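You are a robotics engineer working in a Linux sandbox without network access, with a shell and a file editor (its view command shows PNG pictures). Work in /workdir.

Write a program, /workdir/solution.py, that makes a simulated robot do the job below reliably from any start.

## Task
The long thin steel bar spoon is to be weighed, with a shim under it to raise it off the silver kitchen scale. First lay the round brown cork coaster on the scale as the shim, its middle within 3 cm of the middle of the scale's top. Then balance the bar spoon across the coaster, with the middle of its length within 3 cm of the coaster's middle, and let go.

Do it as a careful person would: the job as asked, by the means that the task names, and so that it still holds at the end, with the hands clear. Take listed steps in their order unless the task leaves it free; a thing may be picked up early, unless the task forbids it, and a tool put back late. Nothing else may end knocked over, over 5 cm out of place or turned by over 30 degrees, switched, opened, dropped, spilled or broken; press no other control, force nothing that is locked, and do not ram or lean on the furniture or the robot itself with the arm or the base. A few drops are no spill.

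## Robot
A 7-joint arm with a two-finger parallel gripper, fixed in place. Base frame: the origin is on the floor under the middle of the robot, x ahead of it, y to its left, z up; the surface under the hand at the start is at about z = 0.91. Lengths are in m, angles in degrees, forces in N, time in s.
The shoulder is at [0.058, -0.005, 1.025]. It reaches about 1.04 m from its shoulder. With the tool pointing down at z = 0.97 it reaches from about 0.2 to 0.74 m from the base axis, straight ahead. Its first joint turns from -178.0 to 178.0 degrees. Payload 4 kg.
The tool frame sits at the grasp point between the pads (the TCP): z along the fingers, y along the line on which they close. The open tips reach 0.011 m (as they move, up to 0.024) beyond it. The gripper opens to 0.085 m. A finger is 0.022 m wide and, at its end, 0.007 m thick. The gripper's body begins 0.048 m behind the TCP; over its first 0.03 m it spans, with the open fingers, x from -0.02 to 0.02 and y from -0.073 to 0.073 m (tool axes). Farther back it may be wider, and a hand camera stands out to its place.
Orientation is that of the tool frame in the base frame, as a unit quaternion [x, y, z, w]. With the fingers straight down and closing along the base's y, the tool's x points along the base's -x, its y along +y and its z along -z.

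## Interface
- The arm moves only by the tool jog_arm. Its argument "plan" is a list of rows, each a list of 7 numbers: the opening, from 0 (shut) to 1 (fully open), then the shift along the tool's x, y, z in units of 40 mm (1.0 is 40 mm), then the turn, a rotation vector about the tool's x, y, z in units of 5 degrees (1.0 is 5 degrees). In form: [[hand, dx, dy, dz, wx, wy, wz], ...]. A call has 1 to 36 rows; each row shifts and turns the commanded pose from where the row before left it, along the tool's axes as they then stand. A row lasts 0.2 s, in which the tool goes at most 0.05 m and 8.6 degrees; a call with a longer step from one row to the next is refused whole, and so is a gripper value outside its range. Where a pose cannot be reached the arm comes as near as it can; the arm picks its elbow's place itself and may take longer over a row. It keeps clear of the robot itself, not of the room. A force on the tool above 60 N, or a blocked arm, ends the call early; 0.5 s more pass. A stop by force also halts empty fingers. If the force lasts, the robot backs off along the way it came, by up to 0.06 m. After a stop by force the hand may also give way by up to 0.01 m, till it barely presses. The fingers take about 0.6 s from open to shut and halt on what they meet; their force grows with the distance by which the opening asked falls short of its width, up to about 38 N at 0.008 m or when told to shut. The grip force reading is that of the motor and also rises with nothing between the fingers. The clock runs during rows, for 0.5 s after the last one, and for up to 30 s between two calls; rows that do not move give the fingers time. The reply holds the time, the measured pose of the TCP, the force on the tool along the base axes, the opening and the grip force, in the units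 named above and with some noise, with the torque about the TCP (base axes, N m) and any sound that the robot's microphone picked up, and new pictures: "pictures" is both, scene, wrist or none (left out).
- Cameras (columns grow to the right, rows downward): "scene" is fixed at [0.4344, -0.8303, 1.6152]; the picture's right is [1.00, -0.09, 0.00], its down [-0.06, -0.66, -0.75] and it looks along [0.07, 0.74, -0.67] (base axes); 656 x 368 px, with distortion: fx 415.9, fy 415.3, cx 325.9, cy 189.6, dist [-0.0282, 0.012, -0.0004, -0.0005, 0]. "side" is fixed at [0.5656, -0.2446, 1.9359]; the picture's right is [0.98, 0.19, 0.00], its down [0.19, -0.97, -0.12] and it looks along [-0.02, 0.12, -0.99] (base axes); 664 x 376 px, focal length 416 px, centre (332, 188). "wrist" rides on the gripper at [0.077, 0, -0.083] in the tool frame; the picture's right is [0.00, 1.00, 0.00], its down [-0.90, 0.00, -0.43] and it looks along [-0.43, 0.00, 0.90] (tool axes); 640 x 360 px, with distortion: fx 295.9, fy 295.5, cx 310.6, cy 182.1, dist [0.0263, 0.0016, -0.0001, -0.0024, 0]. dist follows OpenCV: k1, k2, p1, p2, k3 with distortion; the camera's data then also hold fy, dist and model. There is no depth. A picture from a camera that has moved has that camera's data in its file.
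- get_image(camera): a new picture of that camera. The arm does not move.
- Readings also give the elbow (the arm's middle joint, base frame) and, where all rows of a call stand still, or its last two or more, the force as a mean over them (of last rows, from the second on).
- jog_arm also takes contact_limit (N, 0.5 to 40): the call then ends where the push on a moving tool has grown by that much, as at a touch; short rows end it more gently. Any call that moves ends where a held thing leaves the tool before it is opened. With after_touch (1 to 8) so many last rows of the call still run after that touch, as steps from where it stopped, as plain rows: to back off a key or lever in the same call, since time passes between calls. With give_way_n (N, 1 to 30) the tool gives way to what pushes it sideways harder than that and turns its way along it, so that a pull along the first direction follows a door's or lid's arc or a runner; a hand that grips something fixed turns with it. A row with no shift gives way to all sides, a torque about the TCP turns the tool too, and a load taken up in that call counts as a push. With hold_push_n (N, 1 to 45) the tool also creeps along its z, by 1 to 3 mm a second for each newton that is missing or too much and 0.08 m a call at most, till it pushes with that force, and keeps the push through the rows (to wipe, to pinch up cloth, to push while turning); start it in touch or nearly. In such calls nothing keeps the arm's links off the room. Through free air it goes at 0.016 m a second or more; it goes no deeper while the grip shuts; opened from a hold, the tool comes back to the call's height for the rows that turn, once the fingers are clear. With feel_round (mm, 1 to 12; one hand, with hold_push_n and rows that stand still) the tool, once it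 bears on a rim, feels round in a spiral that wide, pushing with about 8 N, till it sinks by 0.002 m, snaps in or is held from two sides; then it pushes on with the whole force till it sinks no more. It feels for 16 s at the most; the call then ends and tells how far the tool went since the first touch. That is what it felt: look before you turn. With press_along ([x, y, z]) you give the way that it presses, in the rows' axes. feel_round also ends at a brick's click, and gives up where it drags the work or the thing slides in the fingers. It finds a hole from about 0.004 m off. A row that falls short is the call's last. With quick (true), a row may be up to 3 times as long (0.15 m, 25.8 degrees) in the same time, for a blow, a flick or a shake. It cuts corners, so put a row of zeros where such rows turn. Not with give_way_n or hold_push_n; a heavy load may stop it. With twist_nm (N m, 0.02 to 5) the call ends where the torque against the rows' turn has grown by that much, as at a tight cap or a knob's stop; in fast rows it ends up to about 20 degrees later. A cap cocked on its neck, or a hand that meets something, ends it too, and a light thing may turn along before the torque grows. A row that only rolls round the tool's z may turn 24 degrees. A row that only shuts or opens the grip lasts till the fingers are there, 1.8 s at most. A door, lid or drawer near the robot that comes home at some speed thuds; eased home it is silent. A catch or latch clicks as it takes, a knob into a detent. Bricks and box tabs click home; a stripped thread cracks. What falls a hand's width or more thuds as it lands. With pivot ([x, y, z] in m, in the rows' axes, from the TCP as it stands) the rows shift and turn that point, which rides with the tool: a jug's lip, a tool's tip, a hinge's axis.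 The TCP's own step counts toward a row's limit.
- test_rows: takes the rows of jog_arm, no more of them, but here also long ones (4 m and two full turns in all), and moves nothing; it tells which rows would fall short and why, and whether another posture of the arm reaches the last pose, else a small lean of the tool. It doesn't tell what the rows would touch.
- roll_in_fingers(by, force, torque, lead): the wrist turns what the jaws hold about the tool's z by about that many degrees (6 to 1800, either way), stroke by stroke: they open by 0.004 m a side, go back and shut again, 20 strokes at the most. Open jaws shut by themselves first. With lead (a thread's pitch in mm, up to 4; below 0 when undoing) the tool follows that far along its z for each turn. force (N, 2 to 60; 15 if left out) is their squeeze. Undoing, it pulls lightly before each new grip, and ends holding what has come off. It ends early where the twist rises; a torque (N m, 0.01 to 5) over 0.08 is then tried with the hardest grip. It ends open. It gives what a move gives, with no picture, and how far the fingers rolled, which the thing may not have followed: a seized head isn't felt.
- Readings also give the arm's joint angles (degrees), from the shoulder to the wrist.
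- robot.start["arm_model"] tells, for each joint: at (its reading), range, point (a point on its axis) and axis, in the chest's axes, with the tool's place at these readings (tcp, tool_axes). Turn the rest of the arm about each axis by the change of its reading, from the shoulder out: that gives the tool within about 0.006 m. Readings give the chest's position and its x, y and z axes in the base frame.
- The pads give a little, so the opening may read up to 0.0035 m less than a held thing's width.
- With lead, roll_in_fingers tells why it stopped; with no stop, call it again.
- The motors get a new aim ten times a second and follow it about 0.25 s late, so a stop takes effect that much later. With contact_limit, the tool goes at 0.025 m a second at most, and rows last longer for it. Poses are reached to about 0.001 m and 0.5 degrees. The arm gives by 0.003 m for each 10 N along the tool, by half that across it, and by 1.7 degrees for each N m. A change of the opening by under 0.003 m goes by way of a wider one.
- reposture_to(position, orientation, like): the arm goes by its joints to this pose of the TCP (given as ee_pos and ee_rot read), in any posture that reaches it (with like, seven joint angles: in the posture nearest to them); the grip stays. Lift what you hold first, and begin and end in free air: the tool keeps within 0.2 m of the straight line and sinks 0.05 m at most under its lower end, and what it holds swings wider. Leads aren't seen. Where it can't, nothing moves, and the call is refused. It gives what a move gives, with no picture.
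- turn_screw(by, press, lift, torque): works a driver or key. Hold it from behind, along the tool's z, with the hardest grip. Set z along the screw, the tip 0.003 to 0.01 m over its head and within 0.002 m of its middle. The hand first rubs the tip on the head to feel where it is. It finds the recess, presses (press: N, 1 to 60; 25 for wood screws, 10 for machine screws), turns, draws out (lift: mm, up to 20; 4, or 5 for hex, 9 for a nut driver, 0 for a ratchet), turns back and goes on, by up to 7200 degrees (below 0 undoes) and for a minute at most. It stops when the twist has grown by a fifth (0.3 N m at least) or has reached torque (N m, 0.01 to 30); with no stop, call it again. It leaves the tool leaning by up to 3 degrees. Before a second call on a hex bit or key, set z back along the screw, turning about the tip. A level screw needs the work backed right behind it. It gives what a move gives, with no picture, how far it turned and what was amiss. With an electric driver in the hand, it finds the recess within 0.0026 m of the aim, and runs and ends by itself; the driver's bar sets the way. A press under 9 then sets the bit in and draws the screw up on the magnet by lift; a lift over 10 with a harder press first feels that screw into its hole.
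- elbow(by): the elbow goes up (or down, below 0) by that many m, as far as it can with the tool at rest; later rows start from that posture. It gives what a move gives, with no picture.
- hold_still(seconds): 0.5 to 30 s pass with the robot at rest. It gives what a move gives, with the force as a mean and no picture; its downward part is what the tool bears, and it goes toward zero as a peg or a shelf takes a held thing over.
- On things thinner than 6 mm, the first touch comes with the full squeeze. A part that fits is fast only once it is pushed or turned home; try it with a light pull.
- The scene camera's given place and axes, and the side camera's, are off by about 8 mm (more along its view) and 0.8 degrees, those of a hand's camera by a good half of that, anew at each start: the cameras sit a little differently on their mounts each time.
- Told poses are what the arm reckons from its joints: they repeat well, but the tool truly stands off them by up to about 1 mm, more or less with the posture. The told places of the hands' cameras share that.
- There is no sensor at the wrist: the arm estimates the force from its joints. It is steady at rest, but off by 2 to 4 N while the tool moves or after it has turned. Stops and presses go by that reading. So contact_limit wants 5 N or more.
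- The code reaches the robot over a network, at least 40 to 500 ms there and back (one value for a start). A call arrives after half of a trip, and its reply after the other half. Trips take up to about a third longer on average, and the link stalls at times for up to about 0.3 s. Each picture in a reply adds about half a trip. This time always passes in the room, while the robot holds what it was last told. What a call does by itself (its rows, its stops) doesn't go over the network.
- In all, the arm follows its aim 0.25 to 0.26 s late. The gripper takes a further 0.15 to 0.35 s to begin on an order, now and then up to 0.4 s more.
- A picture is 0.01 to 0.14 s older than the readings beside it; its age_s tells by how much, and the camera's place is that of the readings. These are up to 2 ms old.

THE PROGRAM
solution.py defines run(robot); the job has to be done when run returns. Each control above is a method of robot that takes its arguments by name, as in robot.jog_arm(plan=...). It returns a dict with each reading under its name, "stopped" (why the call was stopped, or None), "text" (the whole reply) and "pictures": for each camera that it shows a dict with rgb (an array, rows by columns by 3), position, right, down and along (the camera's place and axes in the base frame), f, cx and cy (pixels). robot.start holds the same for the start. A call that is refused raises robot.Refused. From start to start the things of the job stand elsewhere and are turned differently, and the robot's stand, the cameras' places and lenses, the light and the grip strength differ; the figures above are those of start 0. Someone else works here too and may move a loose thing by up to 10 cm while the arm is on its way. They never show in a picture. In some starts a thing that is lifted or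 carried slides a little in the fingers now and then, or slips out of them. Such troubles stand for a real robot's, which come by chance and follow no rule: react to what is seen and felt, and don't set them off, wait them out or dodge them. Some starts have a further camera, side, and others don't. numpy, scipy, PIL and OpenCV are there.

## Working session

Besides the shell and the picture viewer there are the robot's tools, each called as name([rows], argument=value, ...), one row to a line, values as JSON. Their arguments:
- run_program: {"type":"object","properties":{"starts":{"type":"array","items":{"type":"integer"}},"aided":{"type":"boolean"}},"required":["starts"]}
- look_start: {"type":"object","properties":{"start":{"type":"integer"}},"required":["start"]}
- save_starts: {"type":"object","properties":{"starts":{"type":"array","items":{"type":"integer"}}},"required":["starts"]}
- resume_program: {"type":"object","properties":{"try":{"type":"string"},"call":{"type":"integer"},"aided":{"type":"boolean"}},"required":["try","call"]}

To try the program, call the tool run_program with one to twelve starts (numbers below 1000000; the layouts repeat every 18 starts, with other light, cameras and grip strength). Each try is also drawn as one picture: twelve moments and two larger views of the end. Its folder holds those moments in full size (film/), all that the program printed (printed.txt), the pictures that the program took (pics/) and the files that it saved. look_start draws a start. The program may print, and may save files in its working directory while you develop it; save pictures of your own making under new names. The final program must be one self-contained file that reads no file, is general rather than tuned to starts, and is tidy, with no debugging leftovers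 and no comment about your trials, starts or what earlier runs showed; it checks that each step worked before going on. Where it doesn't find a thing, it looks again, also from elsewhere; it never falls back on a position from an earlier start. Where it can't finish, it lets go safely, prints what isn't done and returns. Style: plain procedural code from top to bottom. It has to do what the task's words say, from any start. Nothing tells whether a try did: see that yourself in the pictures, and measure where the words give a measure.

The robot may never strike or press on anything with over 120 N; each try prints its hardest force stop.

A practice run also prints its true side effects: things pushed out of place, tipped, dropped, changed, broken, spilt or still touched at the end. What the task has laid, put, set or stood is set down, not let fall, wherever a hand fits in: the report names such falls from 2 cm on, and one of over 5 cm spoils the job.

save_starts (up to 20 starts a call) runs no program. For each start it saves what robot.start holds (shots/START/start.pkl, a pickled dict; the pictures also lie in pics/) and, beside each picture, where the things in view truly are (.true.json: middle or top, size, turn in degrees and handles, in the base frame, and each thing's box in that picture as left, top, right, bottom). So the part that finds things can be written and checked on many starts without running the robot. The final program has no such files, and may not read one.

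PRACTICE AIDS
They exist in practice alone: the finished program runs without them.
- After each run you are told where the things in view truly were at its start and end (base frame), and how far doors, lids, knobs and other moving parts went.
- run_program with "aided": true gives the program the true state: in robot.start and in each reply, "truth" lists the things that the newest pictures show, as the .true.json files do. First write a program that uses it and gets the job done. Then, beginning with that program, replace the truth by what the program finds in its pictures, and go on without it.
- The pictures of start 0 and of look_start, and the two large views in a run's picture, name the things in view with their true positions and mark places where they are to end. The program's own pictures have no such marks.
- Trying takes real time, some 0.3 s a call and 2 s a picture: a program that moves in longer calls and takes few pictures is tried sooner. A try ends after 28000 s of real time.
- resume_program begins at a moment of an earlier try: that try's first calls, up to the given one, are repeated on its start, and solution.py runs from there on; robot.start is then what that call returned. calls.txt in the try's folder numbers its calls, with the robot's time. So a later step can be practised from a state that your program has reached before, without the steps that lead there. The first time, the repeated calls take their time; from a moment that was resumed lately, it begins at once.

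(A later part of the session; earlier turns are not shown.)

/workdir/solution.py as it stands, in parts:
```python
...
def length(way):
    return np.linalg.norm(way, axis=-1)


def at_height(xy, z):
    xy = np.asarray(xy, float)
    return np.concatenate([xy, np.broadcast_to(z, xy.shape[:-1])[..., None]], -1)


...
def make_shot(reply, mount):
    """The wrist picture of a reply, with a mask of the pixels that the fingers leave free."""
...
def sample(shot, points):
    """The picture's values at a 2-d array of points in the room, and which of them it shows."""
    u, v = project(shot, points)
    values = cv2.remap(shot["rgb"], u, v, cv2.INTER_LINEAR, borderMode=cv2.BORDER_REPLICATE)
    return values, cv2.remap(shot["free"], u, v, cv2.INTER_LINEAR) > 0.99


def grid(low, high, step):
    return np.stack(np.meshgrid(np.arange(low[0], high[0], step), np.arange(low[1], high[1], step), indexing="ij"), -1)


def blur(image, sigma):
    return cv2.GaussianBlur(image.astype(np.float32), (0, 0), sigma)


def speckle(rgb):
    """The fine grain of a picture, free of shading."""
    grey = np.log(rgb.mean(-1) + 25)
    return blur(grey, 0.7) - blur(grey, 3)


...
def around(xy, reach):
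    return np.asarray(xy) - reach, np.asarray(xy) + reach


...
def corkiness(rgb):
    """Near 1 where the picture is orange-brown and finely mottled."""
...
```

```bash
cd /workdir/dev && cat p2c_room.py p3_plan.py
```

```text
def find_edge(shots):
    """The counter's front edge as x = a + b y: where the grain that all views agree on begins."""
    step = 0.0015
    cells = grid((0.22, -0.3), (0.62, 0.2), step)
    views = top_views(shots, cells, COUNTER_Z)
    grains, seens = [speckle(rgb) for rgb, _ in views], [shrink(seen, 3) for _, seen in views]
    agree, paired = np.zeros(cells.shape[:2]), np.zeros(cells.shape[:2])
    for a in range(len(views)):
        for b in range(a):
            both = seens[a] & seens[b]
            agree += both * blur(grains[a] * grains[b], 2) / (blur(grains[a] ** 2 + grains[b] ** 2, 2) / 2 + 0.001)
            paired += both
    profile = ndimage.uniform_filter1d(agree.sum(1) / (paired.sum(1) + 20), 15)
    rough = cells[8 + np.argmax(profile[16:] - profile[:-16]), 0, 0]
    return snap_edge(shots, np.array([rough + 0.003, 0.0]), -0.05, 0.25, (0.012, 0.005))


def snap_edge(shots, edge, y, half, reaches):
    """The edge, fitted anew to the pictures along a stretch about y; None if it doesn't show there."""
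    span = np.linspace(-half, half, 120)
    outline = np.column_stack([0 * span, span]), np.tile([1.0, 0.0], (len(span), 1))
    place, in_view, on_edge = snap_outline(shots, outline, [edge_x(edge, y), y, -np.degrees(edge[1])], COUNTER_Z, reaches)
    slope = -np.radians(place[2])
    DEBUG.append(('edge', round(in_view, 2), round(on_edge, 2)))
    return np.array([place[0] - slope * place[1], slope]) if in_view > 0.3 and on_edge > 0.5 else None


def edge_x(edge, y):
    return edge[0] + edge[1] * y


def map_fittings(shots, edge, coaster, scale):
    """A map of the distance from whatever is lighter than the dark stone, such as the sink's rim."""
    cells = grid(*WORK_AREA, MAP_STEP)
    views = top_views(shots, cells, COUNTER_Z)
    darkest = np.min([np.where(seen, blur(rgb.mean(-1), 1), 0) + 999 * ~seen for rgb, seen in views], 0)
    inside = cells[..., 0] - edge_x(edge, cells[..., 1])
    stone = np.median(darkest[(inside > 0) & (inside < 0.5) & (np.abs(cells[..., 1] + 0.1) < 0.2)])
    light = (darkest > 2.8 * stone) & (inside > 0.07)
    light &= (length(cells - coaster) > COASTER_R + 0.01) & (scale_distance(scale, cells) > 0.01)
    labels, _ = ndimage.label(light)
    large = light & (np.bincount(labels.ravel())[labels] * MAP_STEP ** 2 > 0.003)
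    return (ndimage.distance_transform_edt(~large) - ndimage.distance_transform_edt(large)) * MAP_STEP


def upright_edges(shot, places):
    """How clearly an upright line as tall as the glass shows at each place, and whether the place is in view."""
    foot, above = shot["eye"][:2], shot["eye"][2] - COUNTER_Z
    turns, spans = np.arange(-180, 180, 0.25), np.arange(np.log(0.04), np.log(2), 0.01)
    rgb, seen = sample(shot, at_height(foot + np.exp(spans)[:, None, None] * heading(turns), COUNTER_Z))
    slopes = [np.abs(ndimage.gaussian_filter(np.log(rgb.mean(-1) + 25), (5, 1.3), order=order)) for order in ((0, 1), (1, 0))]
    edges = np.clip(cv2.dilate(slopes[0] - 2 * slopes[1], np.ones((1, 3), np.uint8)) / 0.05, 0, 1) * seen
    length = int(np.log(above / (above - GLASS_H)) / 0.01)
    total, count = (cv2.blur(np.float32(image), (1, length), anchor=(0, 0)) for image in (edges, seen))
    way = places - foot
    column = np.float32((np.degrees(np.arctan2(way[..., 1], way[..., 0])) + 180) / 0.25)
    row = np.float32((np.log(np.linalg.norm(way, axis=-1) + 1e-6) - spans[0]) / 0.01)
    total, count = (cv2.remap(image, column, row, cv2.INTER_LINEAR) for image in (total, count))
    return total / np.maximum(count, 0.3), count > 0.3


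def find_glass(shots, edge):
    """Where the clear tall glass stands, found by its two walls; None if there is none."""
    cells = grid((edge[0] + 0.04, -0.55), (edge[0] + COUNTER_DEPTH - 0.04, 0.3), 0.003)
    scores, seens = [], []
    for shot in shots:
        way = cells - shot["eye"][:2]
        across = way[..., ::-1] * [-1, 1] / np.linalg.norm(way, axis=-1, keepdims=True)
        offsets = (-GLASS_R + 0.004, GLASS_R - 0.004, -GLASS_R - 0.01, GLASS_R + 0.01)
        edges, seen = (np.split(image, 4) for image in upright_edges(shot, np.vstack([cells + k * across for k in offsets])))
        scores.append(np.sqrt(edges[0] * edges[1]) - (edges[2] + edges[3]) / 4)
        seens.append(seen[0] & seen[1])
    score = blur(sum(s * w for s, w in zip(scores, seens)) / (np.sum(seens, 0) + 1.5), 1)
    cell, other = best_cells(score, 2, 25)
    DEBUG.append(('glass', cells[cell].round(3), round(score[cell], 2), cells[other].round(3), round(score[other], 2)))
    return cells[cell] if score[cell] > 0.2 else None


def find_fruit(shots, edge):
    """Where the yellow pineapple stands; None if there is none."""
    cells = grid((edge[0] + 0.04, -0.6), (edge[0] + COUNTER_DEPTH, 0.35), 0.005)
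    score = 0
    for height in (0.03, 0.06, 0.09, 0.12):
        views = top_views(shots, cells, COUNTER_Z + height)
        yellows = []
        for rgb, seen in views:
            red, green, blue = np.moveaxis(blur(rgb, 1) + 1, -1, 0)
            yellows.append(seen * (green > 1.9 * blue) * (green > 0.7 * red) * (green > 60))
        score += blur(np.sum(yellows, 0) / (np.sum([seen for _, seen in views], 0) + 0.7), 5) / 4
    cell, other = best_cells(score, 2, 30)
    DEBUG.append(('fruit', cells[cell].round(3), round(score[cell], 2), cells[other].round(3), round(score[other], 2)))
    return cells[cell] if score[cell] > 0.4 else None


# ---------------------------------------------------------------- poses, and room for them

def pointing_down(yaw, lean):
    """Tool axes with the fingers down, their tips leaning toward yaw, and the camera on that side."""
    out, down = np.sin(np.radians(lean)), np.cos(np.radians(lean))
    x, z = at_height(down * heading(yaw), out), at_height(out * heading(yaw), -down)
    return np.stack([x, np.cross(z, x), z], -1)


def pointing_level(yaw, dip):
    """Tool axes with one finger over the other, pointing toward yaw and down by dip; the camera is on the left."""
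    x = at_height(heading(yaw + 90), 0)
    z = at_height(np.cos(np.radians(dip)) * heading(yaw), -np.sin(np.radians(dip)))
    return np.stack([x, np.cross(z, x), z], -1)


def shifted(pose, by):
    return pose[0] + by, pose[1]


def between(start, end, shares):
    """Poses on the straight way from one pose to another."""
    turn = Rotation.from_matrix(start[1].T @ end[1]).as_rotvec()
    return start[0] + np.outer(shares, end[0] - start[0]), start[1] @ Rotation.from_rotvec(np.outer(shares, turn)).as_matrix()


def hand_balls(width):
    """The hand and wrist as balls (x, y, z, radius) in the tool's frame."""
    gap, tip = width / 2, tip_reach(width)
    knuckle = 0.04 + 0.28 * gap
    half = [(-0.006, gap + 0.0035, tip - 0.005, 0.005), (0.006, gap + 0.0035, tip - 0.005, 0.005),
            (0, gap + 0.004, tip - 0.022, 0.011), (0, knuckle, tip - 0.06, 0.021), (0, knuckle, -0.075, 0.021),
            (0.055, 0.03, -0.148, 0.03)]
    middle = [(0, 0, -0.075, 0.035), (-0.03, 0, -0.098, 0.028), (0.078, 0, -0.093, 0.023), (0, 0, -0.125, 0.043),
              (0, 0, -0.18, 0.043), (0, 0, -0.24, 0.048), (0, 0, -WRIST_BACK, 0.055)]
    return np.array(half + [(x, -y, z, r) for x, y, z, r in half] + middle)


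def footprints(room, xy, skip):
    """For each thing on the counter, the level distance from it and the height of its top."""
    cell = np.moveaxis((xy - WORK_AREA[0]) / MAP_STEP, -1, 0)
    prints = [(ndimage.map_coordinates(room["fittings"], cell, order=1, mode="nearest"), COUNTER_Z + 0.006)]
    prints += [(length(xy - middle) - radius - 0.006, COUNTER_Z + height) for middle, radius, height in room["posts"]]
    scale, spoon = room["scale"], room["spoon"]
    if "scale" not in skip:
        prints.append((scale_distance(scale, xy), SCALE_Z))
    button = SCALE_BUTTON @ np.array([heading(scale[2]), heading(scale[2] + 90)])
    prints.append((np.minimum(length(xy - scale[:2] - button), length(xy - scale[:2] + button)) - 0.01, SCALE_Z + 0.003))
    if "spoon" not in skip:
        along, across = (xy - spoon[:2]) @ heading(spoon[2]), (xy - spoon[:2]) @ heading(spoon[2] + 90)
        shaft = np.hypot(np.maximum(np.abs(along) - SPOON_HALF, 0), across) - 0.003
        ends = np.minimum(np.hypot(along - 0.126, across) - 0.015, np.hypot(along + 0.136, across) - 0.009)
        prints.append((np.minimum(shaft, ends), spoon[3] + 0.005))
    return prints


def wrist_reach(pose):
    return length(pose[0] - WRIST_BACK * pose[1][..., 2] - SHOULDER)


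def clearance(room, pose, balls, skip=()):
    """For each pose, the least gap between the balls and the room; the slack in the arm's reach counts as one."""
    points = pose[0][..., None, :] + balls[:, :3] @ np.swapaxes(pose[1], -1, -2)
    xy, z = points[..., :2], points[..., 2]
    inside = xy[..., 0] - edge_x(room["edge"], xy[..., 1])
    sides = [(distance, z - top) for distance, top in footprints(room, xy, skip)]
    sides += [(SHELF_SETBACK - inside, SHELF_Z - z), (COUNTER_DEPTH - inside, 0 * z)]
    gaps = [np.hypot(np.maximum(a, 0), np.maximum(b, 0)) + np.minimum(np.maximum(a, b), 0) for a, b in sides]
    reach = wrist_reach(pose)
    return np.minimum((np.min(gaps, 0) - balls[:, 3]).min(-1), np.minimum(0.705 - reach, reach - 0.265))


def crowding(gap):
    """The cost of a gap: none from 25 mm on, 1 at a touch and steeply more beyond."""
    return np.maximum(1 - gap / 0.025, 0) ** 3 + 1000 * np.maximum(-gap, 0)


def pose_above(room, pose, balls, skip=()):
    """A pose above all but the tallest things from which the hand gets straight down to this one."""
    low = shifted(pose, 0.03 * UP)
    options = [(at_height(pose[0][:2] - [back, 0], HIGH_Z), pose[1]) for back in (0, 0.04, 0.08, 0.12, 0.16)]
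    costs = [crowding(clearance(room, between(low, high, np.linspace(0, 1, 10)), balls, skip)).sum() for high in options]
    return options[np.argmin(costs + 0.01 * np.arange(len(options)))]


def cradle_pose(centre, floor, back, lean, width):
    """The pose in which both finger tips touch the coaster's rim from the direction back."""
    axes = pointing_down(back, lean)
    behind = np.sqrt(COASTER_R ** 2 - width ** 2 / 4) + (COASTER_H - TIP_GAP) * np.tan(np.radians(lean))
    corner = at_height(centre + behind * heading(back), floor + TIP_GAP)
    position = corner - axes @ [-FINGER_HALF, 0, tip_reach(width)]
    return position, np.where((np.abs(back) > 95)[..., None, None], axes * [-1, -1, 1], axes)


def pull_costs(room, starts, ends, floor=COUNTER_Z, width=FULL_OPEN):
    """For each straight pull of the coaster, its cost and the best lean of the hand."""
    span, back = length(starts - ends), bearing(starts - ends)[:, None]
    centres = starts[:, None] + np.linspace(0, 1, 12)[:, None] * (ends - starts)[:, None]
    skip = ["scale"] if floor > COUNTER_Z else []
    rim = np.min([distance for distance, top in footprints(room, centres, skip) if top > floor], 0) - COASTER_R
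    seat = centres[..., 0] - edge_x(room["edge"], centres[..., 1])
    cost = span * (0.3 + 4 * (crowding(rim) + 2000 * np.maximum(EDGE_SEAT - 0.002 - seat[:, 1:].min(1, keepdims=True), 0)).mean(1))
    centres[:, 0] += 0.015 * heading(back[:, 0])
    leans, hand = np.array([0, 18, 32]), []
    for lean in leans:
        tight = crowding(clearance(room, cradle_pose(centres, floor, back, lean, width), hand_balls(width), skip))
        hand.append(4 * span * tight.mean(1) + 0.3 * tight[:, 0] + 0.002 * lean)
    return cost + np.min(hand, 0) + 0.001 * np.maximum(np.abs(back[:, 0]) - 45, 0), leans[np.argmin(hand, 0)]


def pinch_pose(room, centre, yaw):
    """The pose that has the overhanging part of the coaster between the pads, just clear of the counter's edge."""
    axes = pointing_level(yaw, 0)
    depth = centre[0] - edge_x(room["edge"], centre[1]) + 0.004 + FINGER_HALF * np.sin(np.radians(yaw))
    tip = at_height(centre - depth * np.array([1, np.tan(np.radians(0.55 * yaw))]), COUNTER_Z + COASTER_H / 2)
    return tip - tip_reach(0) * axes[:, 2], axes


def plan_pinch(room, centre):
    """The cost of pinching the coaster at this place on the edge, and the best direction to come from."""
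    options = []
    for yaw in range(25, 60, 5):
        pose = pinch_pose(room, centre, yaw)
        poses = pose[0] - np.outer([0, 0.03, 0.06], pose[1][:, 2]), pose[1]
        gap = min(clearance(room, poses, hand_balls(0.03)).min(), 0.51 - wrist_reach(pose), wrist_reach(pose) - 0.275)
        options.append((0.5 * crowding(gap) + 0.003 * abs(yaw - 40), yaw))
    return min(options)


def plan_pull(room):
    """Where to pull the coaster next on its way to the edge, in at most two straight pulls."""
    coaster, edge = room["coaster"], room["edge"]
    goals = np.array([(edge_x(edge, y) + EDGE_SEAT, y) for y in np.arange(-0.34, 0.14, 0.01)])
    at_goal = np.array([plan_pinch(room, goal)[0] for goal in goals])
    direct = pull_costs(room, np.tile(coaster, (len(goals), 1)), goals)[0] + at_goal
    if direct.min() < 0.3:
        return goals[direct.argmin()]
    vias = grid((edge[0] + 0.03, -0.4), (coaster[0] + 0.1, 0.25), 0.02).reshape(-1, 2)
    vias = vias[length(vias - coaster) > 0.025]
    first = pull_costs(room, np.tile(coaster, (len(vias), 1)), vias)[0]
    best = (direct.min(), goals[direct.argmin()])
    for k in np.argsort(first + 0.3 * vias[:, 0])[:150]:
        cost = 0.1 + first[k] + (pull_costs(room, np.tile(vias[k], (len(goals[::2]), 1)), goals[::2])[0] + at_goal[::2]).min()
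        if cost < best[0]:
            best = (cost, vias[k])
    DEBUG.append(('pull', round(best[0], 2), round(direct.min(), 2)))
    return best[1]


def set_down_pose(middle, yaw, held):
    """The pose in which the dipped coaster all but touches the scale with its far rim; held is its middle in the hand."""
    axes = pointing_level(yaw, CARRY_DIP)
    far_rim = at_height(middle + (COASTER_R - 0.001) * heading(yaw), SCALE_Z + 0.006)
    return far_rim - axes @ (held + [0, 0, COASTER_R]), axes


def plan_set_down(room, held):
    """The direction in which the hand is to point over the scale."""
    options = []
    for yaw in range(5, 60, 5):
        pose = set_down_pose(room["scale"][:2], yaw, held)
        gap = clearance(room, pose, hand_balls(0.025), ["scale"])
        options.append((crowding(gap) + abs(wrist_reach(pose) - 0.48), yaw))
    return min(options)[1]


def grasp_pose(spoon, yaw, lean, offset):
    """The pose with the shut finger tips on what the spoon lies on, offset from its middle toward yaw."""
    axes = pointing_down(yaw, lean)
    tip = at_height(spoon[:2] + offset * heading(yaw), spoon[3] - SHAFT_H + FINGER_HALF * np.sin(np.radians(lean)))
    return tip - tip_reach(0) * axes[:, 2], axes


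def plan_grasp(room):
    """The yaw, lean and offset with which the hand has the most room at the spoon."""
    options = []
    for yaw in (room["spoon"][2] + [0, 180] + 180) % 360 - 180:
        for lean in (6, 12, 18, 24):
            for offset in (0, -0.015, 0.015, -0.03, 0.03, -0.045):
                pose = shifted(grasp_pose(room["spoon"], yaw, lean, offset), 0.01 * UP)
                gap = clearance(room, pose, hand_balls(0.026), ["spoon", "scale"])
                options.append((crowding(gap) + 0.01 * lean + 6 * abs(offset) + max(abs(yaw) - 95, 0), yaw, lean, offset))
    return min(options)[1:]


def with_spoon(lean, offset):
    """The balls of the hand together with those of the spoon that it holds."""
    position, axes = grasp_pose(np.array([0, 0, 0, SHAFT_H]), 0, lean, offset)
    along = np.linspace(-SPOON_HALF + 0.01, SPOON_HALF - 0.01, 14)
    points = (at_height(np.outer(along, [1, 0]), SHAFT_H) - position) @ axes
    return np.vstack([hand_balls(0.004), np.column_stack([points, np.where(np.abs(along) > 0.1, 0.012, 0.008)])])


def plan_lay(room, yaw, lean, offset):
    """The direction for the spoon on the coaster: near the scale's short axis, with room all round."""
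    options = []
    for new_yaw in range(-90, 91, 5):
        pose = grasp_pose([*room["coaster"], 0, SCALE_Z + COASTER_H + SHAFT_H], new_yaw, lean, offset)
        gap = clearance(room, shifted(pose, 0.03 * UP), with_spoon(lean, offset), ["spoon", "scale"])
        askew = abs((new_yaw - room["scale"][2] + 90) % 180 - 90)
        options.append((crowding(gap) + 0.02 * max(askew - 25, 0) + 0.002 * abs(new_yaw - yaw), new_yaw))
    return min(options)[1]


def plan_carry(room, start, end, balls):
    """The pose to pass through so that what the hand holds stays over the counter and clear of tall things."""
    options = []
    shares = np.linspace(0, 1, 14)
    turned = between(start, end, [0, 0.5, 1])[1]
    places = grid((room["edge"][0] + 0.08, -0.35), (0.75, 0.2), 0.05).reshape(-1, 2)
    for place in [(start[0][:2] + end[0][:2]) / 2, *places]:
        for axes in turned:
            via = at_height(place, max(start[0][2], end[0][2])), axes
            legs = [(a, b) for a, b in ((start, via), (via, end))]
            tight = sum(crowding(clearance(room, between(a, b, shares), balls, ["spoon", "scale"]) - 0.01).mean() for a, b in legs)
            options.append((3 * tight + sum(length(a[0] - b[0]) for a, b in legs), via))
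    return min(options, key=lambda option: option[0])[1]
```

```bash
cd /workdir && ls runs | tail -30; cat dev/data.py; cat dev/mont.py; cut -c1-220 runs/016_start7/log.txt; ls runs/016_start7
```

```text
013_start36
013_start37
013_start38
013_start39
013_start40
013_start41
013_start42
013_start43
013_start44
013_start45
013_start46
013_start47
014_start48
014_start49
014_start50
014_start51
014_start52
014_start53
014_start54
014_start61
014_start63
014_start68
014_start69
014_start71
015_start1
015_start7
015_start9
016_start1
016_start7
016_start9
import pickle, glob, json, numpy as np, re
GLASS={0:(.77,-.003),1:(.767,-.04),2:(.77,-.005),3:(.82,-.149),4:(.692,-.14),5:(.82,-.181),6:(.792,-.09),7:(.77,-.223),8:(.77,-.178),9:(.81,-.09),10:(.731,-.09),11:(.679,-.09),12:(.686,-.04),13:(.77,-.056),14:(.72,-.265),15:(.82,0),16:(.72,-.051),17:(.874,-.09)}
PINE={0:(.85,-.33),1:(.9,-.28),2:(.85,-.33),3:(.9,-.33),4:(.85,-.38),5:(.9,-.38),6:(.8,-.33),7:(.85,-.33),8:(.85,-.33),9:(.85,-.33),10:(.85,-.33),11:(.85,-.33),12:(.8,-.28),13:(.85,-.33),14:(.8,-.38),15:(.9,-.28),16:(.8,-.33),17:(.9,-.33)}
def layout(n):
    T={}
    for f in glob.glob(f'/workdir/shots/{n%18}/pics/*.true.json'):
        for t in json.load(open(f))['things']: T[t['name']]=t
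    return dict(coaster=np.array(T['coaster']['centre'][:2]),scale=np.array(T['kitchen scale']['centre'][:2]),scale_yaw=T['kitchen scale']['yaw'],
        spoon=np.array(T['bar spoon']['centre'][:2]),glass=np.array(GLASS[n%18]),pine=np.array(PINE[n%18]),edge=PINE[n%18][0]-0.47)
def surveys():
    out={}
    for f in glob.glob('/workdir/runs/01[12]_start*/shots.pkl'):
        out[int(re.search(r'start(\d+)',f).group(1))]=f
    for n in sorted(out): yield n,pickle.load(open(out[n],'rb'))['shots']
def surveys9():
    out={}
    for f in glob.glob('/workdir/runs/01[34]_start*/shots.pkl'):
        out[int(re.search(r'start(\d+)',f).group(1))]=f
    for n in sorted(out): yield n,pickle.load(open(out[n],'rb'))['shots']
import sys,cv2,numpy as np
out=sys.argv[1]; cols=int(sys.argv[2]); sc=float(sys.argv[3])
ims=[cv2.imread(f) for f in sys.argv[4:]]
h=max(i.shape[0] for i in ims); w=max(i.shape[1] for i in ims)
rows=(len(ims)+cols-1)//cols
M=np.zeros((rows*h,cols*w,3),np.uint8)
for k,i in enumerate(ims): M[k//cols*h:k//cols*h+i.shape[0],k%cols*w:k%cols*w+i.shape[1]]=i
cv2.imwrite(out,cv2.resize(M,None,fx=sc,fy=sc,interpolation=cv2.INTER_AREA if sc<1 else cv2.INTER_CUBIC))
[8] t=33.6 edge [ 0.3787 -0.0017] err None (1 0.85)
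[8] t=33.6 scale [ 0.4553 -0.3457  8.9464] err [0.3 1.3] (0.7 [ 0.4553 -0.3457  8.9464] 0.7 1 1)
[8] t=33.6 spoon [ 0.51  -0.095  0.     0.913] err [-1.  0.] (0.74 [ 0.51  -0.095  0.   ] 0.913 1 0.11 0.58)
[8] t=33.6 coaster [ 0.6188 -0.2452] err [-0.2  0.8] (0.97 [ 0.6188 -0.2452] 0.916 1 0.06 1 1)
[9] t=64.6 coaster [ 0.6188 -0.2455] err [-0.2  0.5] (0.97 [ 0.6188 -0.2455] 0.916 1 0.06 1 1)
[9] t=64.6 scale None err None (0.2 [ 0.5448 -0.3114 94.7466] 0.29 0.58 0.68) (0.455 -0.347 0.919) 0
[10] t=71.0 scale [ 0.4551 -0.3461  8.7657] err [0.1 0.9] (0.67 [ 0.4551 -0.3461  8.7657] 0.69 0.89 0.97)
slide [ 0.6188 -0.2455] [ 0.5487 -0.16  ] -50.66 18 0.0127
[11] t=83.2 coaster [ 0.6179 -0.2454] err [-1.1  0.6] (1 [ 0.6179 -0.2454] 0.916 1 0 0.23 1)
[12] t=94.9 coaster [ 0.5496 -0.1596] err [-0.4  0.4] (0.96 [ 0.5496 -0.1596] 0.916 1 0.08 1 1)
[12] t=94.9 scale [ 0.4551 -0.3458  9.0516] err [0.1 1.2] (0.59 [ 0.4551 -0.3458  9.0516] 0.59 0.69 1)
slide [ 0.5496 -0.1596] [ 0.3935 -0.16  ] 0.1518 0 0.01028
[13] t=106.8 coaster [ 0.5487 -0.1603] err [-1.3 -0.3] (1 [ 0.5487 -0.1603] 0.916 1 0 0.23 1)
[14] t=118.3 coaster [ 0.3941 -0.1593] err [0.1 0.7] (0.83 [ 0.3941 -0.1593] 0.916 1 0.35 1 1)
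[14] t=118.3 scale [ 0.4543 -0.3456  8.7914] err [-0.7  1.4] (0.62 [ 0.4543 -0.3456  8.7914] 0.68 1 0.91)
pinch (0 40) [ 0.3941 -0.1593] [ 0.3787 -0.0017]
scale_from_hand [ 0.4557 -0.3464  8.6814] [ 0.4543 -0.3456  8.7914] 0.3375 0.7963
[16] t=169.3 coaster None err None (0.37 [ 0.3308 -0.1205] 0.916 0.9 0.24 0.38 0.48) (0.453 -0.347 0.931) 0
[17] t=172.3 coaster None err None (0.28 [ 0.3135 -0.3303] 0.916 0.99 0.45 0.48 0.37) (0.453 -0.347 0.931) 0
[18] t=175.7 coaster None err None (0.41 [ 0.3251 -0.6164] 0.916 0.99 0.5 0.57 0.54) (0.453 -0.347 0.931) 0
calls.txt
film
film.png
log.txt
pics
printed.txt
shots.pkl
solution.py
```

```bash
cd /workdir && ls runs/016_start7/pics | head -40; cat > dev/shotmont.py <<'E'
import sys,pickle,cv2,numpy as np
# shotmont.py out cols scale run:idx ...
out=sys.argv[1]; cols=int(sys.argv[2]); sc=float(sys.argv[3])
ims=[]; cache={}
for a in sys.argv[4:]:
    r,i=a.split(':')
    if r not in cache: cache[r]=pickle.load(open(f'/workdir/runs/{r}/shots.pkl','rb'))
    for k in i.split(','):
        im=np.ascontiguousarray(np.asarray(cache[r]['shots'][int(k)]['pictures']['wrist']['rgb'])[...,::-1]).astype(np.uint8)
        cv2.putText(im,f'{r}:{k}',(4,16),0,0.5,(0,255,0),1); ims.append(im)
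h=max(i.shape[0] for i in ims); w=max(i.shape[1] for i in ims)
rows=(len(ims)+cols-1)//cols
M=np.zeros((rows*h,cols*w,3),np.uint8)
for k,i in enumerate(ims): M[k//cols*h:k//cols*h+i.shape[0],k%cols*w:k%cols*w+i.shape[1]]=i
cv2.imwrite(out,cv2.resize(M,None,fx=sc,fy=sc,interpolation=cv2.INTER_AREA if sc<1 else cv2.INTER_CUBIC))
E
python dev/shotmont.py /tmp/m.png 3 0.8 016_start7:15,16,17 016_start9:16,17,18 016_start1:15,16,17; cut -c1-200 runs/016_start9/log.txt | tail -12;  cut -c1-200 runs/016_start1/log.txt | tail -12
```

```text
000_scene.json
000_scene.png
000_side.json
000_side.png
000_wrist.json
000_wrist.png
004_wrist.json
004_wrist.png
006_wrist.json
006_wrist.png
009_wrist.json
009_wrist.png
011_wrist.json
011_wrist.png
014_wrist.json
014_wrist.png
016_wrist.json
016_wrist.png
019_wrist.json
019_wrist.png
021_wrist.json
021_wrist.png
024_wrist.json
024_wrist.png
027_wrist.json
027_wrist.png
030_wrist.json
030_wrist.png
035_wrist.json
035_wrist.png
043_wrist.json
043_wrist.png
048_wrist.json
048_wrist.png
055_wrist.json
055_wrist.png
066_wrist.json
066_wrist.png
076_wrist.json
076_wrist.png
scale_from_hand [  0.5488  -0.3758 134.1838] [  0.55    -0.3742 134.1352] 0.35 1
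[15] t=163.0 coaster [ 0.5496 -0.3725] err [-0.4 -0.5] (0.78 [ 0.5496 -0.3725] 0.934 1 0.44 1 1)
[15] t=163.0 scale [  0.55    -0.375  134.0373] err [ 0. -1.] (0.64 [  0.55    -0.375  134.0373] 0.65 0.93 0.99)
[16] t=169.6 spoon [  0.7138  -0.0336 359.8544   0.913 ] err [-1.2 -0.6] (0.67 [  0.712  -0.034 359.854] 0.913 0.87 0.07 0.6)
grasp -0.1456 18 0
stopped stopped in row 6: the force on the tool changed by as much as was asked; the commanded pose now lies on the row's line, as far along as the tool got [ 0.7067 -0.0336  0.936 ] 0.0253
carry [0.609  0.1    0.9822] -0.1456 -25
[18] t=191.1 coaster [ 0.4036 -0.4998] err [-146.4 -127.8] (0.72 [ 0.4036 -0.4998] 0.916 1 0.35 0.2 0.88)
stopped stopped in row 8: the force on the tool changed by as much as was asked; the commanded pose now lies on the row's line, as far along as the tool got [ 0.5433 -0.3691  0.9602] 0.004
[19] t=201.9 coaster [ 0.5498 -0.3717] err [-0.2 -0.7] (0.76 [ 0.5498 -0.3717] 0.934 1 0.47 1 1)
[19] t=201.9 scale [  0.5499  -0.3747 133.9909] err [-0.1 -0.7] (0.55 [  0.5499  -0.3747 133.9909] 0.56 0.92 0.98)
[19] t=201.9 spoon [  0.5496  -0.3713 334.3125   0.937 ] err [-1.4 -0.3] (0.34 [  0.549  -0.371 334.313] 0.937 0.64 0.23 0.44)
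scale_from_hand [ 0.6562 -0.3069 93.7905] [ 0.6554 -0.3048 93.8204] 0.3812 1
[13] t=120.8 coaster [ 0.6645 -0.3021] err [-1.5 -0.1] (0.77 [ 0.6645 -0.3021] 0.934 1 0.42 1 0.98)
[13] t=120.8 scale [ 0.6555 -0.3057 93.7388] err [-1.5 -0.7] (0.67 [ 0.6555 -0.3057 93.7388] 0.67 1 1)
[14] t=127.4 spoon [0.732  0.0735 0.3125 0.913 ] err [-2.  -0.5] (0.68 [0.732 0.074 0.313] 0.913 0.94 0.18 0.6)
grasp 0.3125 6 0
stopped stopped in row 7: the force on the tool changed by as much as was asked; the commanded pose now lies on the row's line, as far along as the tool got [0.7296 0.0734 0.9348] 0.0255
carry [0.5078 0.05   0.981 ] -24.84 -50
[16] t=146.6 coaster [ 0.6646 -0.3009] err [-1.4  1.1] (0.82 [ 0.6646 -0.3009] 0.934 0.99 0.27 0.65 0.96)
stopped stopped in row 8: the force on the tool changed by as much as was asked; the commanded pose now lies on the row's line, as far along as the tool got [ 0.6624 -0.2998  0.959 ] 0.0042
[17] t=156.8 coaster [ 0.6652 -0.3015] err [-1.8  0.5] (0.78 [ 0.6652 -0.3015] 0.934 1 0.4 1 0.97)
[17] t=156.8 scale [ 0.6558 -0.3056 93.6275] err [-1.2 -0.6] (0.59 [ 0.6558 -0.3056 93.6275] 0.6 1 0.99)
[17] t=156.8 spoon [  0.6733  -0.3132 310.       0.913 ] err [  7.3 -10.2] (0.38 [  0.673  -0.312 310.   ] 0.913 0.6 0.03 0.45)
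```

View /tmp/m.png

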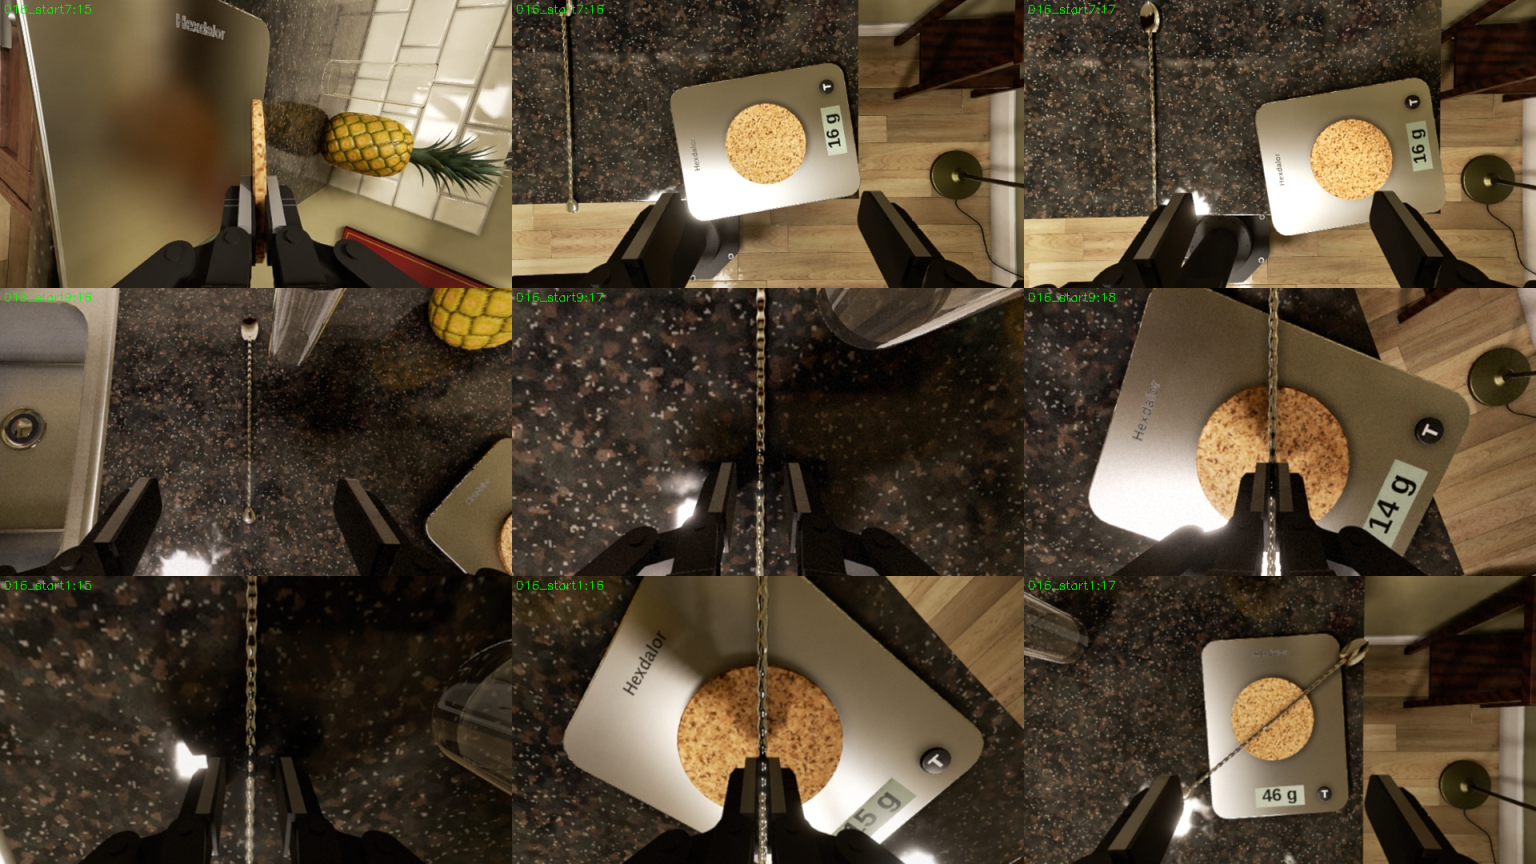

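```bash
cd /workdir/dev && cat > t_cork.py <<'E'
import pickle,sys,numpy as np,cv2
exec(open('/workdir/solution.py').read())
def load(r): return pickle.load(open(f'/workdir/runs/{r}/shots.pkl','rb'))
rows=[]
for r,k in (('016_start7',16),('016_start7',17),('016_start9',18),('016_start9',15),('016_start1',17),('016_start7',14),('016_start7',13)):
    D=load(r); rep=D['shots'][k]; sh=make_shot(rep,D['mount'])
    T={t['name'].split()[-1]:t for t in rep['truth']}
    c=np.array(T['coaster']['centre'])
    cells=grid(*around(c[:2],0.25),0.002)
    rgb,seen=sample(sh,at_height(cells,c[2]+0.003))
    inn=(length(cells-c[:2])<0.044)&seen
    red,green,blue=np.moveaxis(blur(rgb,1.5)+1,-1,0)
    hue=(green-blue)/np.maximum(red-blue,1)
    sp=speckle(rgb)
    lg=np.log(rgb[...,1:].mean(-1)+25); sp2=blur(lg,0.6)-blur(lg,2)
    print(r,k,'rgb',rgb[inn].mean(0).round(),'hue',np.percentile(hue[inn],[10,50,90]).round(2),'sat',np.percentile(((red-blue)/red)[inn],[10,50,90]).round(2),'grain',np.abs(sp[inn]).mean().round(3),np.abs(sp2[inn]).mean().round(3))
    gx=np.abs(blur(lg,0.7)-cv2.blur(blur(lg,0.7),(1,5))); gy=np.abs(blur(lg,0.7)-cv2.blur(blur(lg,0.7),(5,1)))
    iso=np.minimum(cv2.medianBlur(blur(gx,1),5),cv2.medianBlur(blur(gy,1),5))
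    print('   iso',np.percentile(iso[inn],[10,50,90]).round(4))
    g=lambda m:np.dstack([np.clip(m*255,0,255)]*3)
    rows.append(np.vstack([rgb[...,::-1]*seen[...,None],g(corkiness(rgb)*seen),g(iso/0.02*seen)]))
cv2.imwrite('/tmp/m.png',cv2.resize(np.hstack(rows).astype(np.uint8),None,fx=0.85,fy=0.85,interpolation=cv2.INTER_AREA))
E
python t_cork.py
```

```text
016_start7 16 rgb [227. 185. 115.] hue [0.61 0.62 0.64] sat [0.46 0.49 0.52] grain 0.038 0.044
   iso [0.0175 0.0228 0.0317]
016_start7 17 rgb [235. 188. 114.] hue [0.57 0.62 0.64] sat [0.48 0.51 0.56] grain 0.037 0.045
   iso [0.018  0.0235 0.0314]
016_start9 18 rgb [164. 117.  70.] hue [0.46 0.48 0.58] sat [0.45 0.61 0.68] grain 0.078 0.073
   iso [0.0245 0.0347 0.0517]
016_start9 15 rgb [196. 156. 102.] hue [0.56 0.58 0.59] sat [0.44 0.48 0.51] grain 0.041 0.041
   iso [0.0156 0.0206 0.0282]
016_start1 17 rgb [192. 147.  85.] hue [0.54 0.57 0.59] sat [0.53 0.55 0.58] grain 0.064 0.059
   iso [0.0192 0.0253 0.0494]
016_start7 14 rgb [242. 203. 130.] hue [0.62 0.64 0.67] sat [0.42 0.46 0.5 ] grain 0.045 0.04
   iso [0.0146 0.0199 0.0278]
016_start7 13 rgb [162. 109.  56.] hue [0.48 0.49 0.53] sat [0.6  0.66 0.68] grain 0.075 0.067
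   iso [0.0239 0.0341 0.0448]
```

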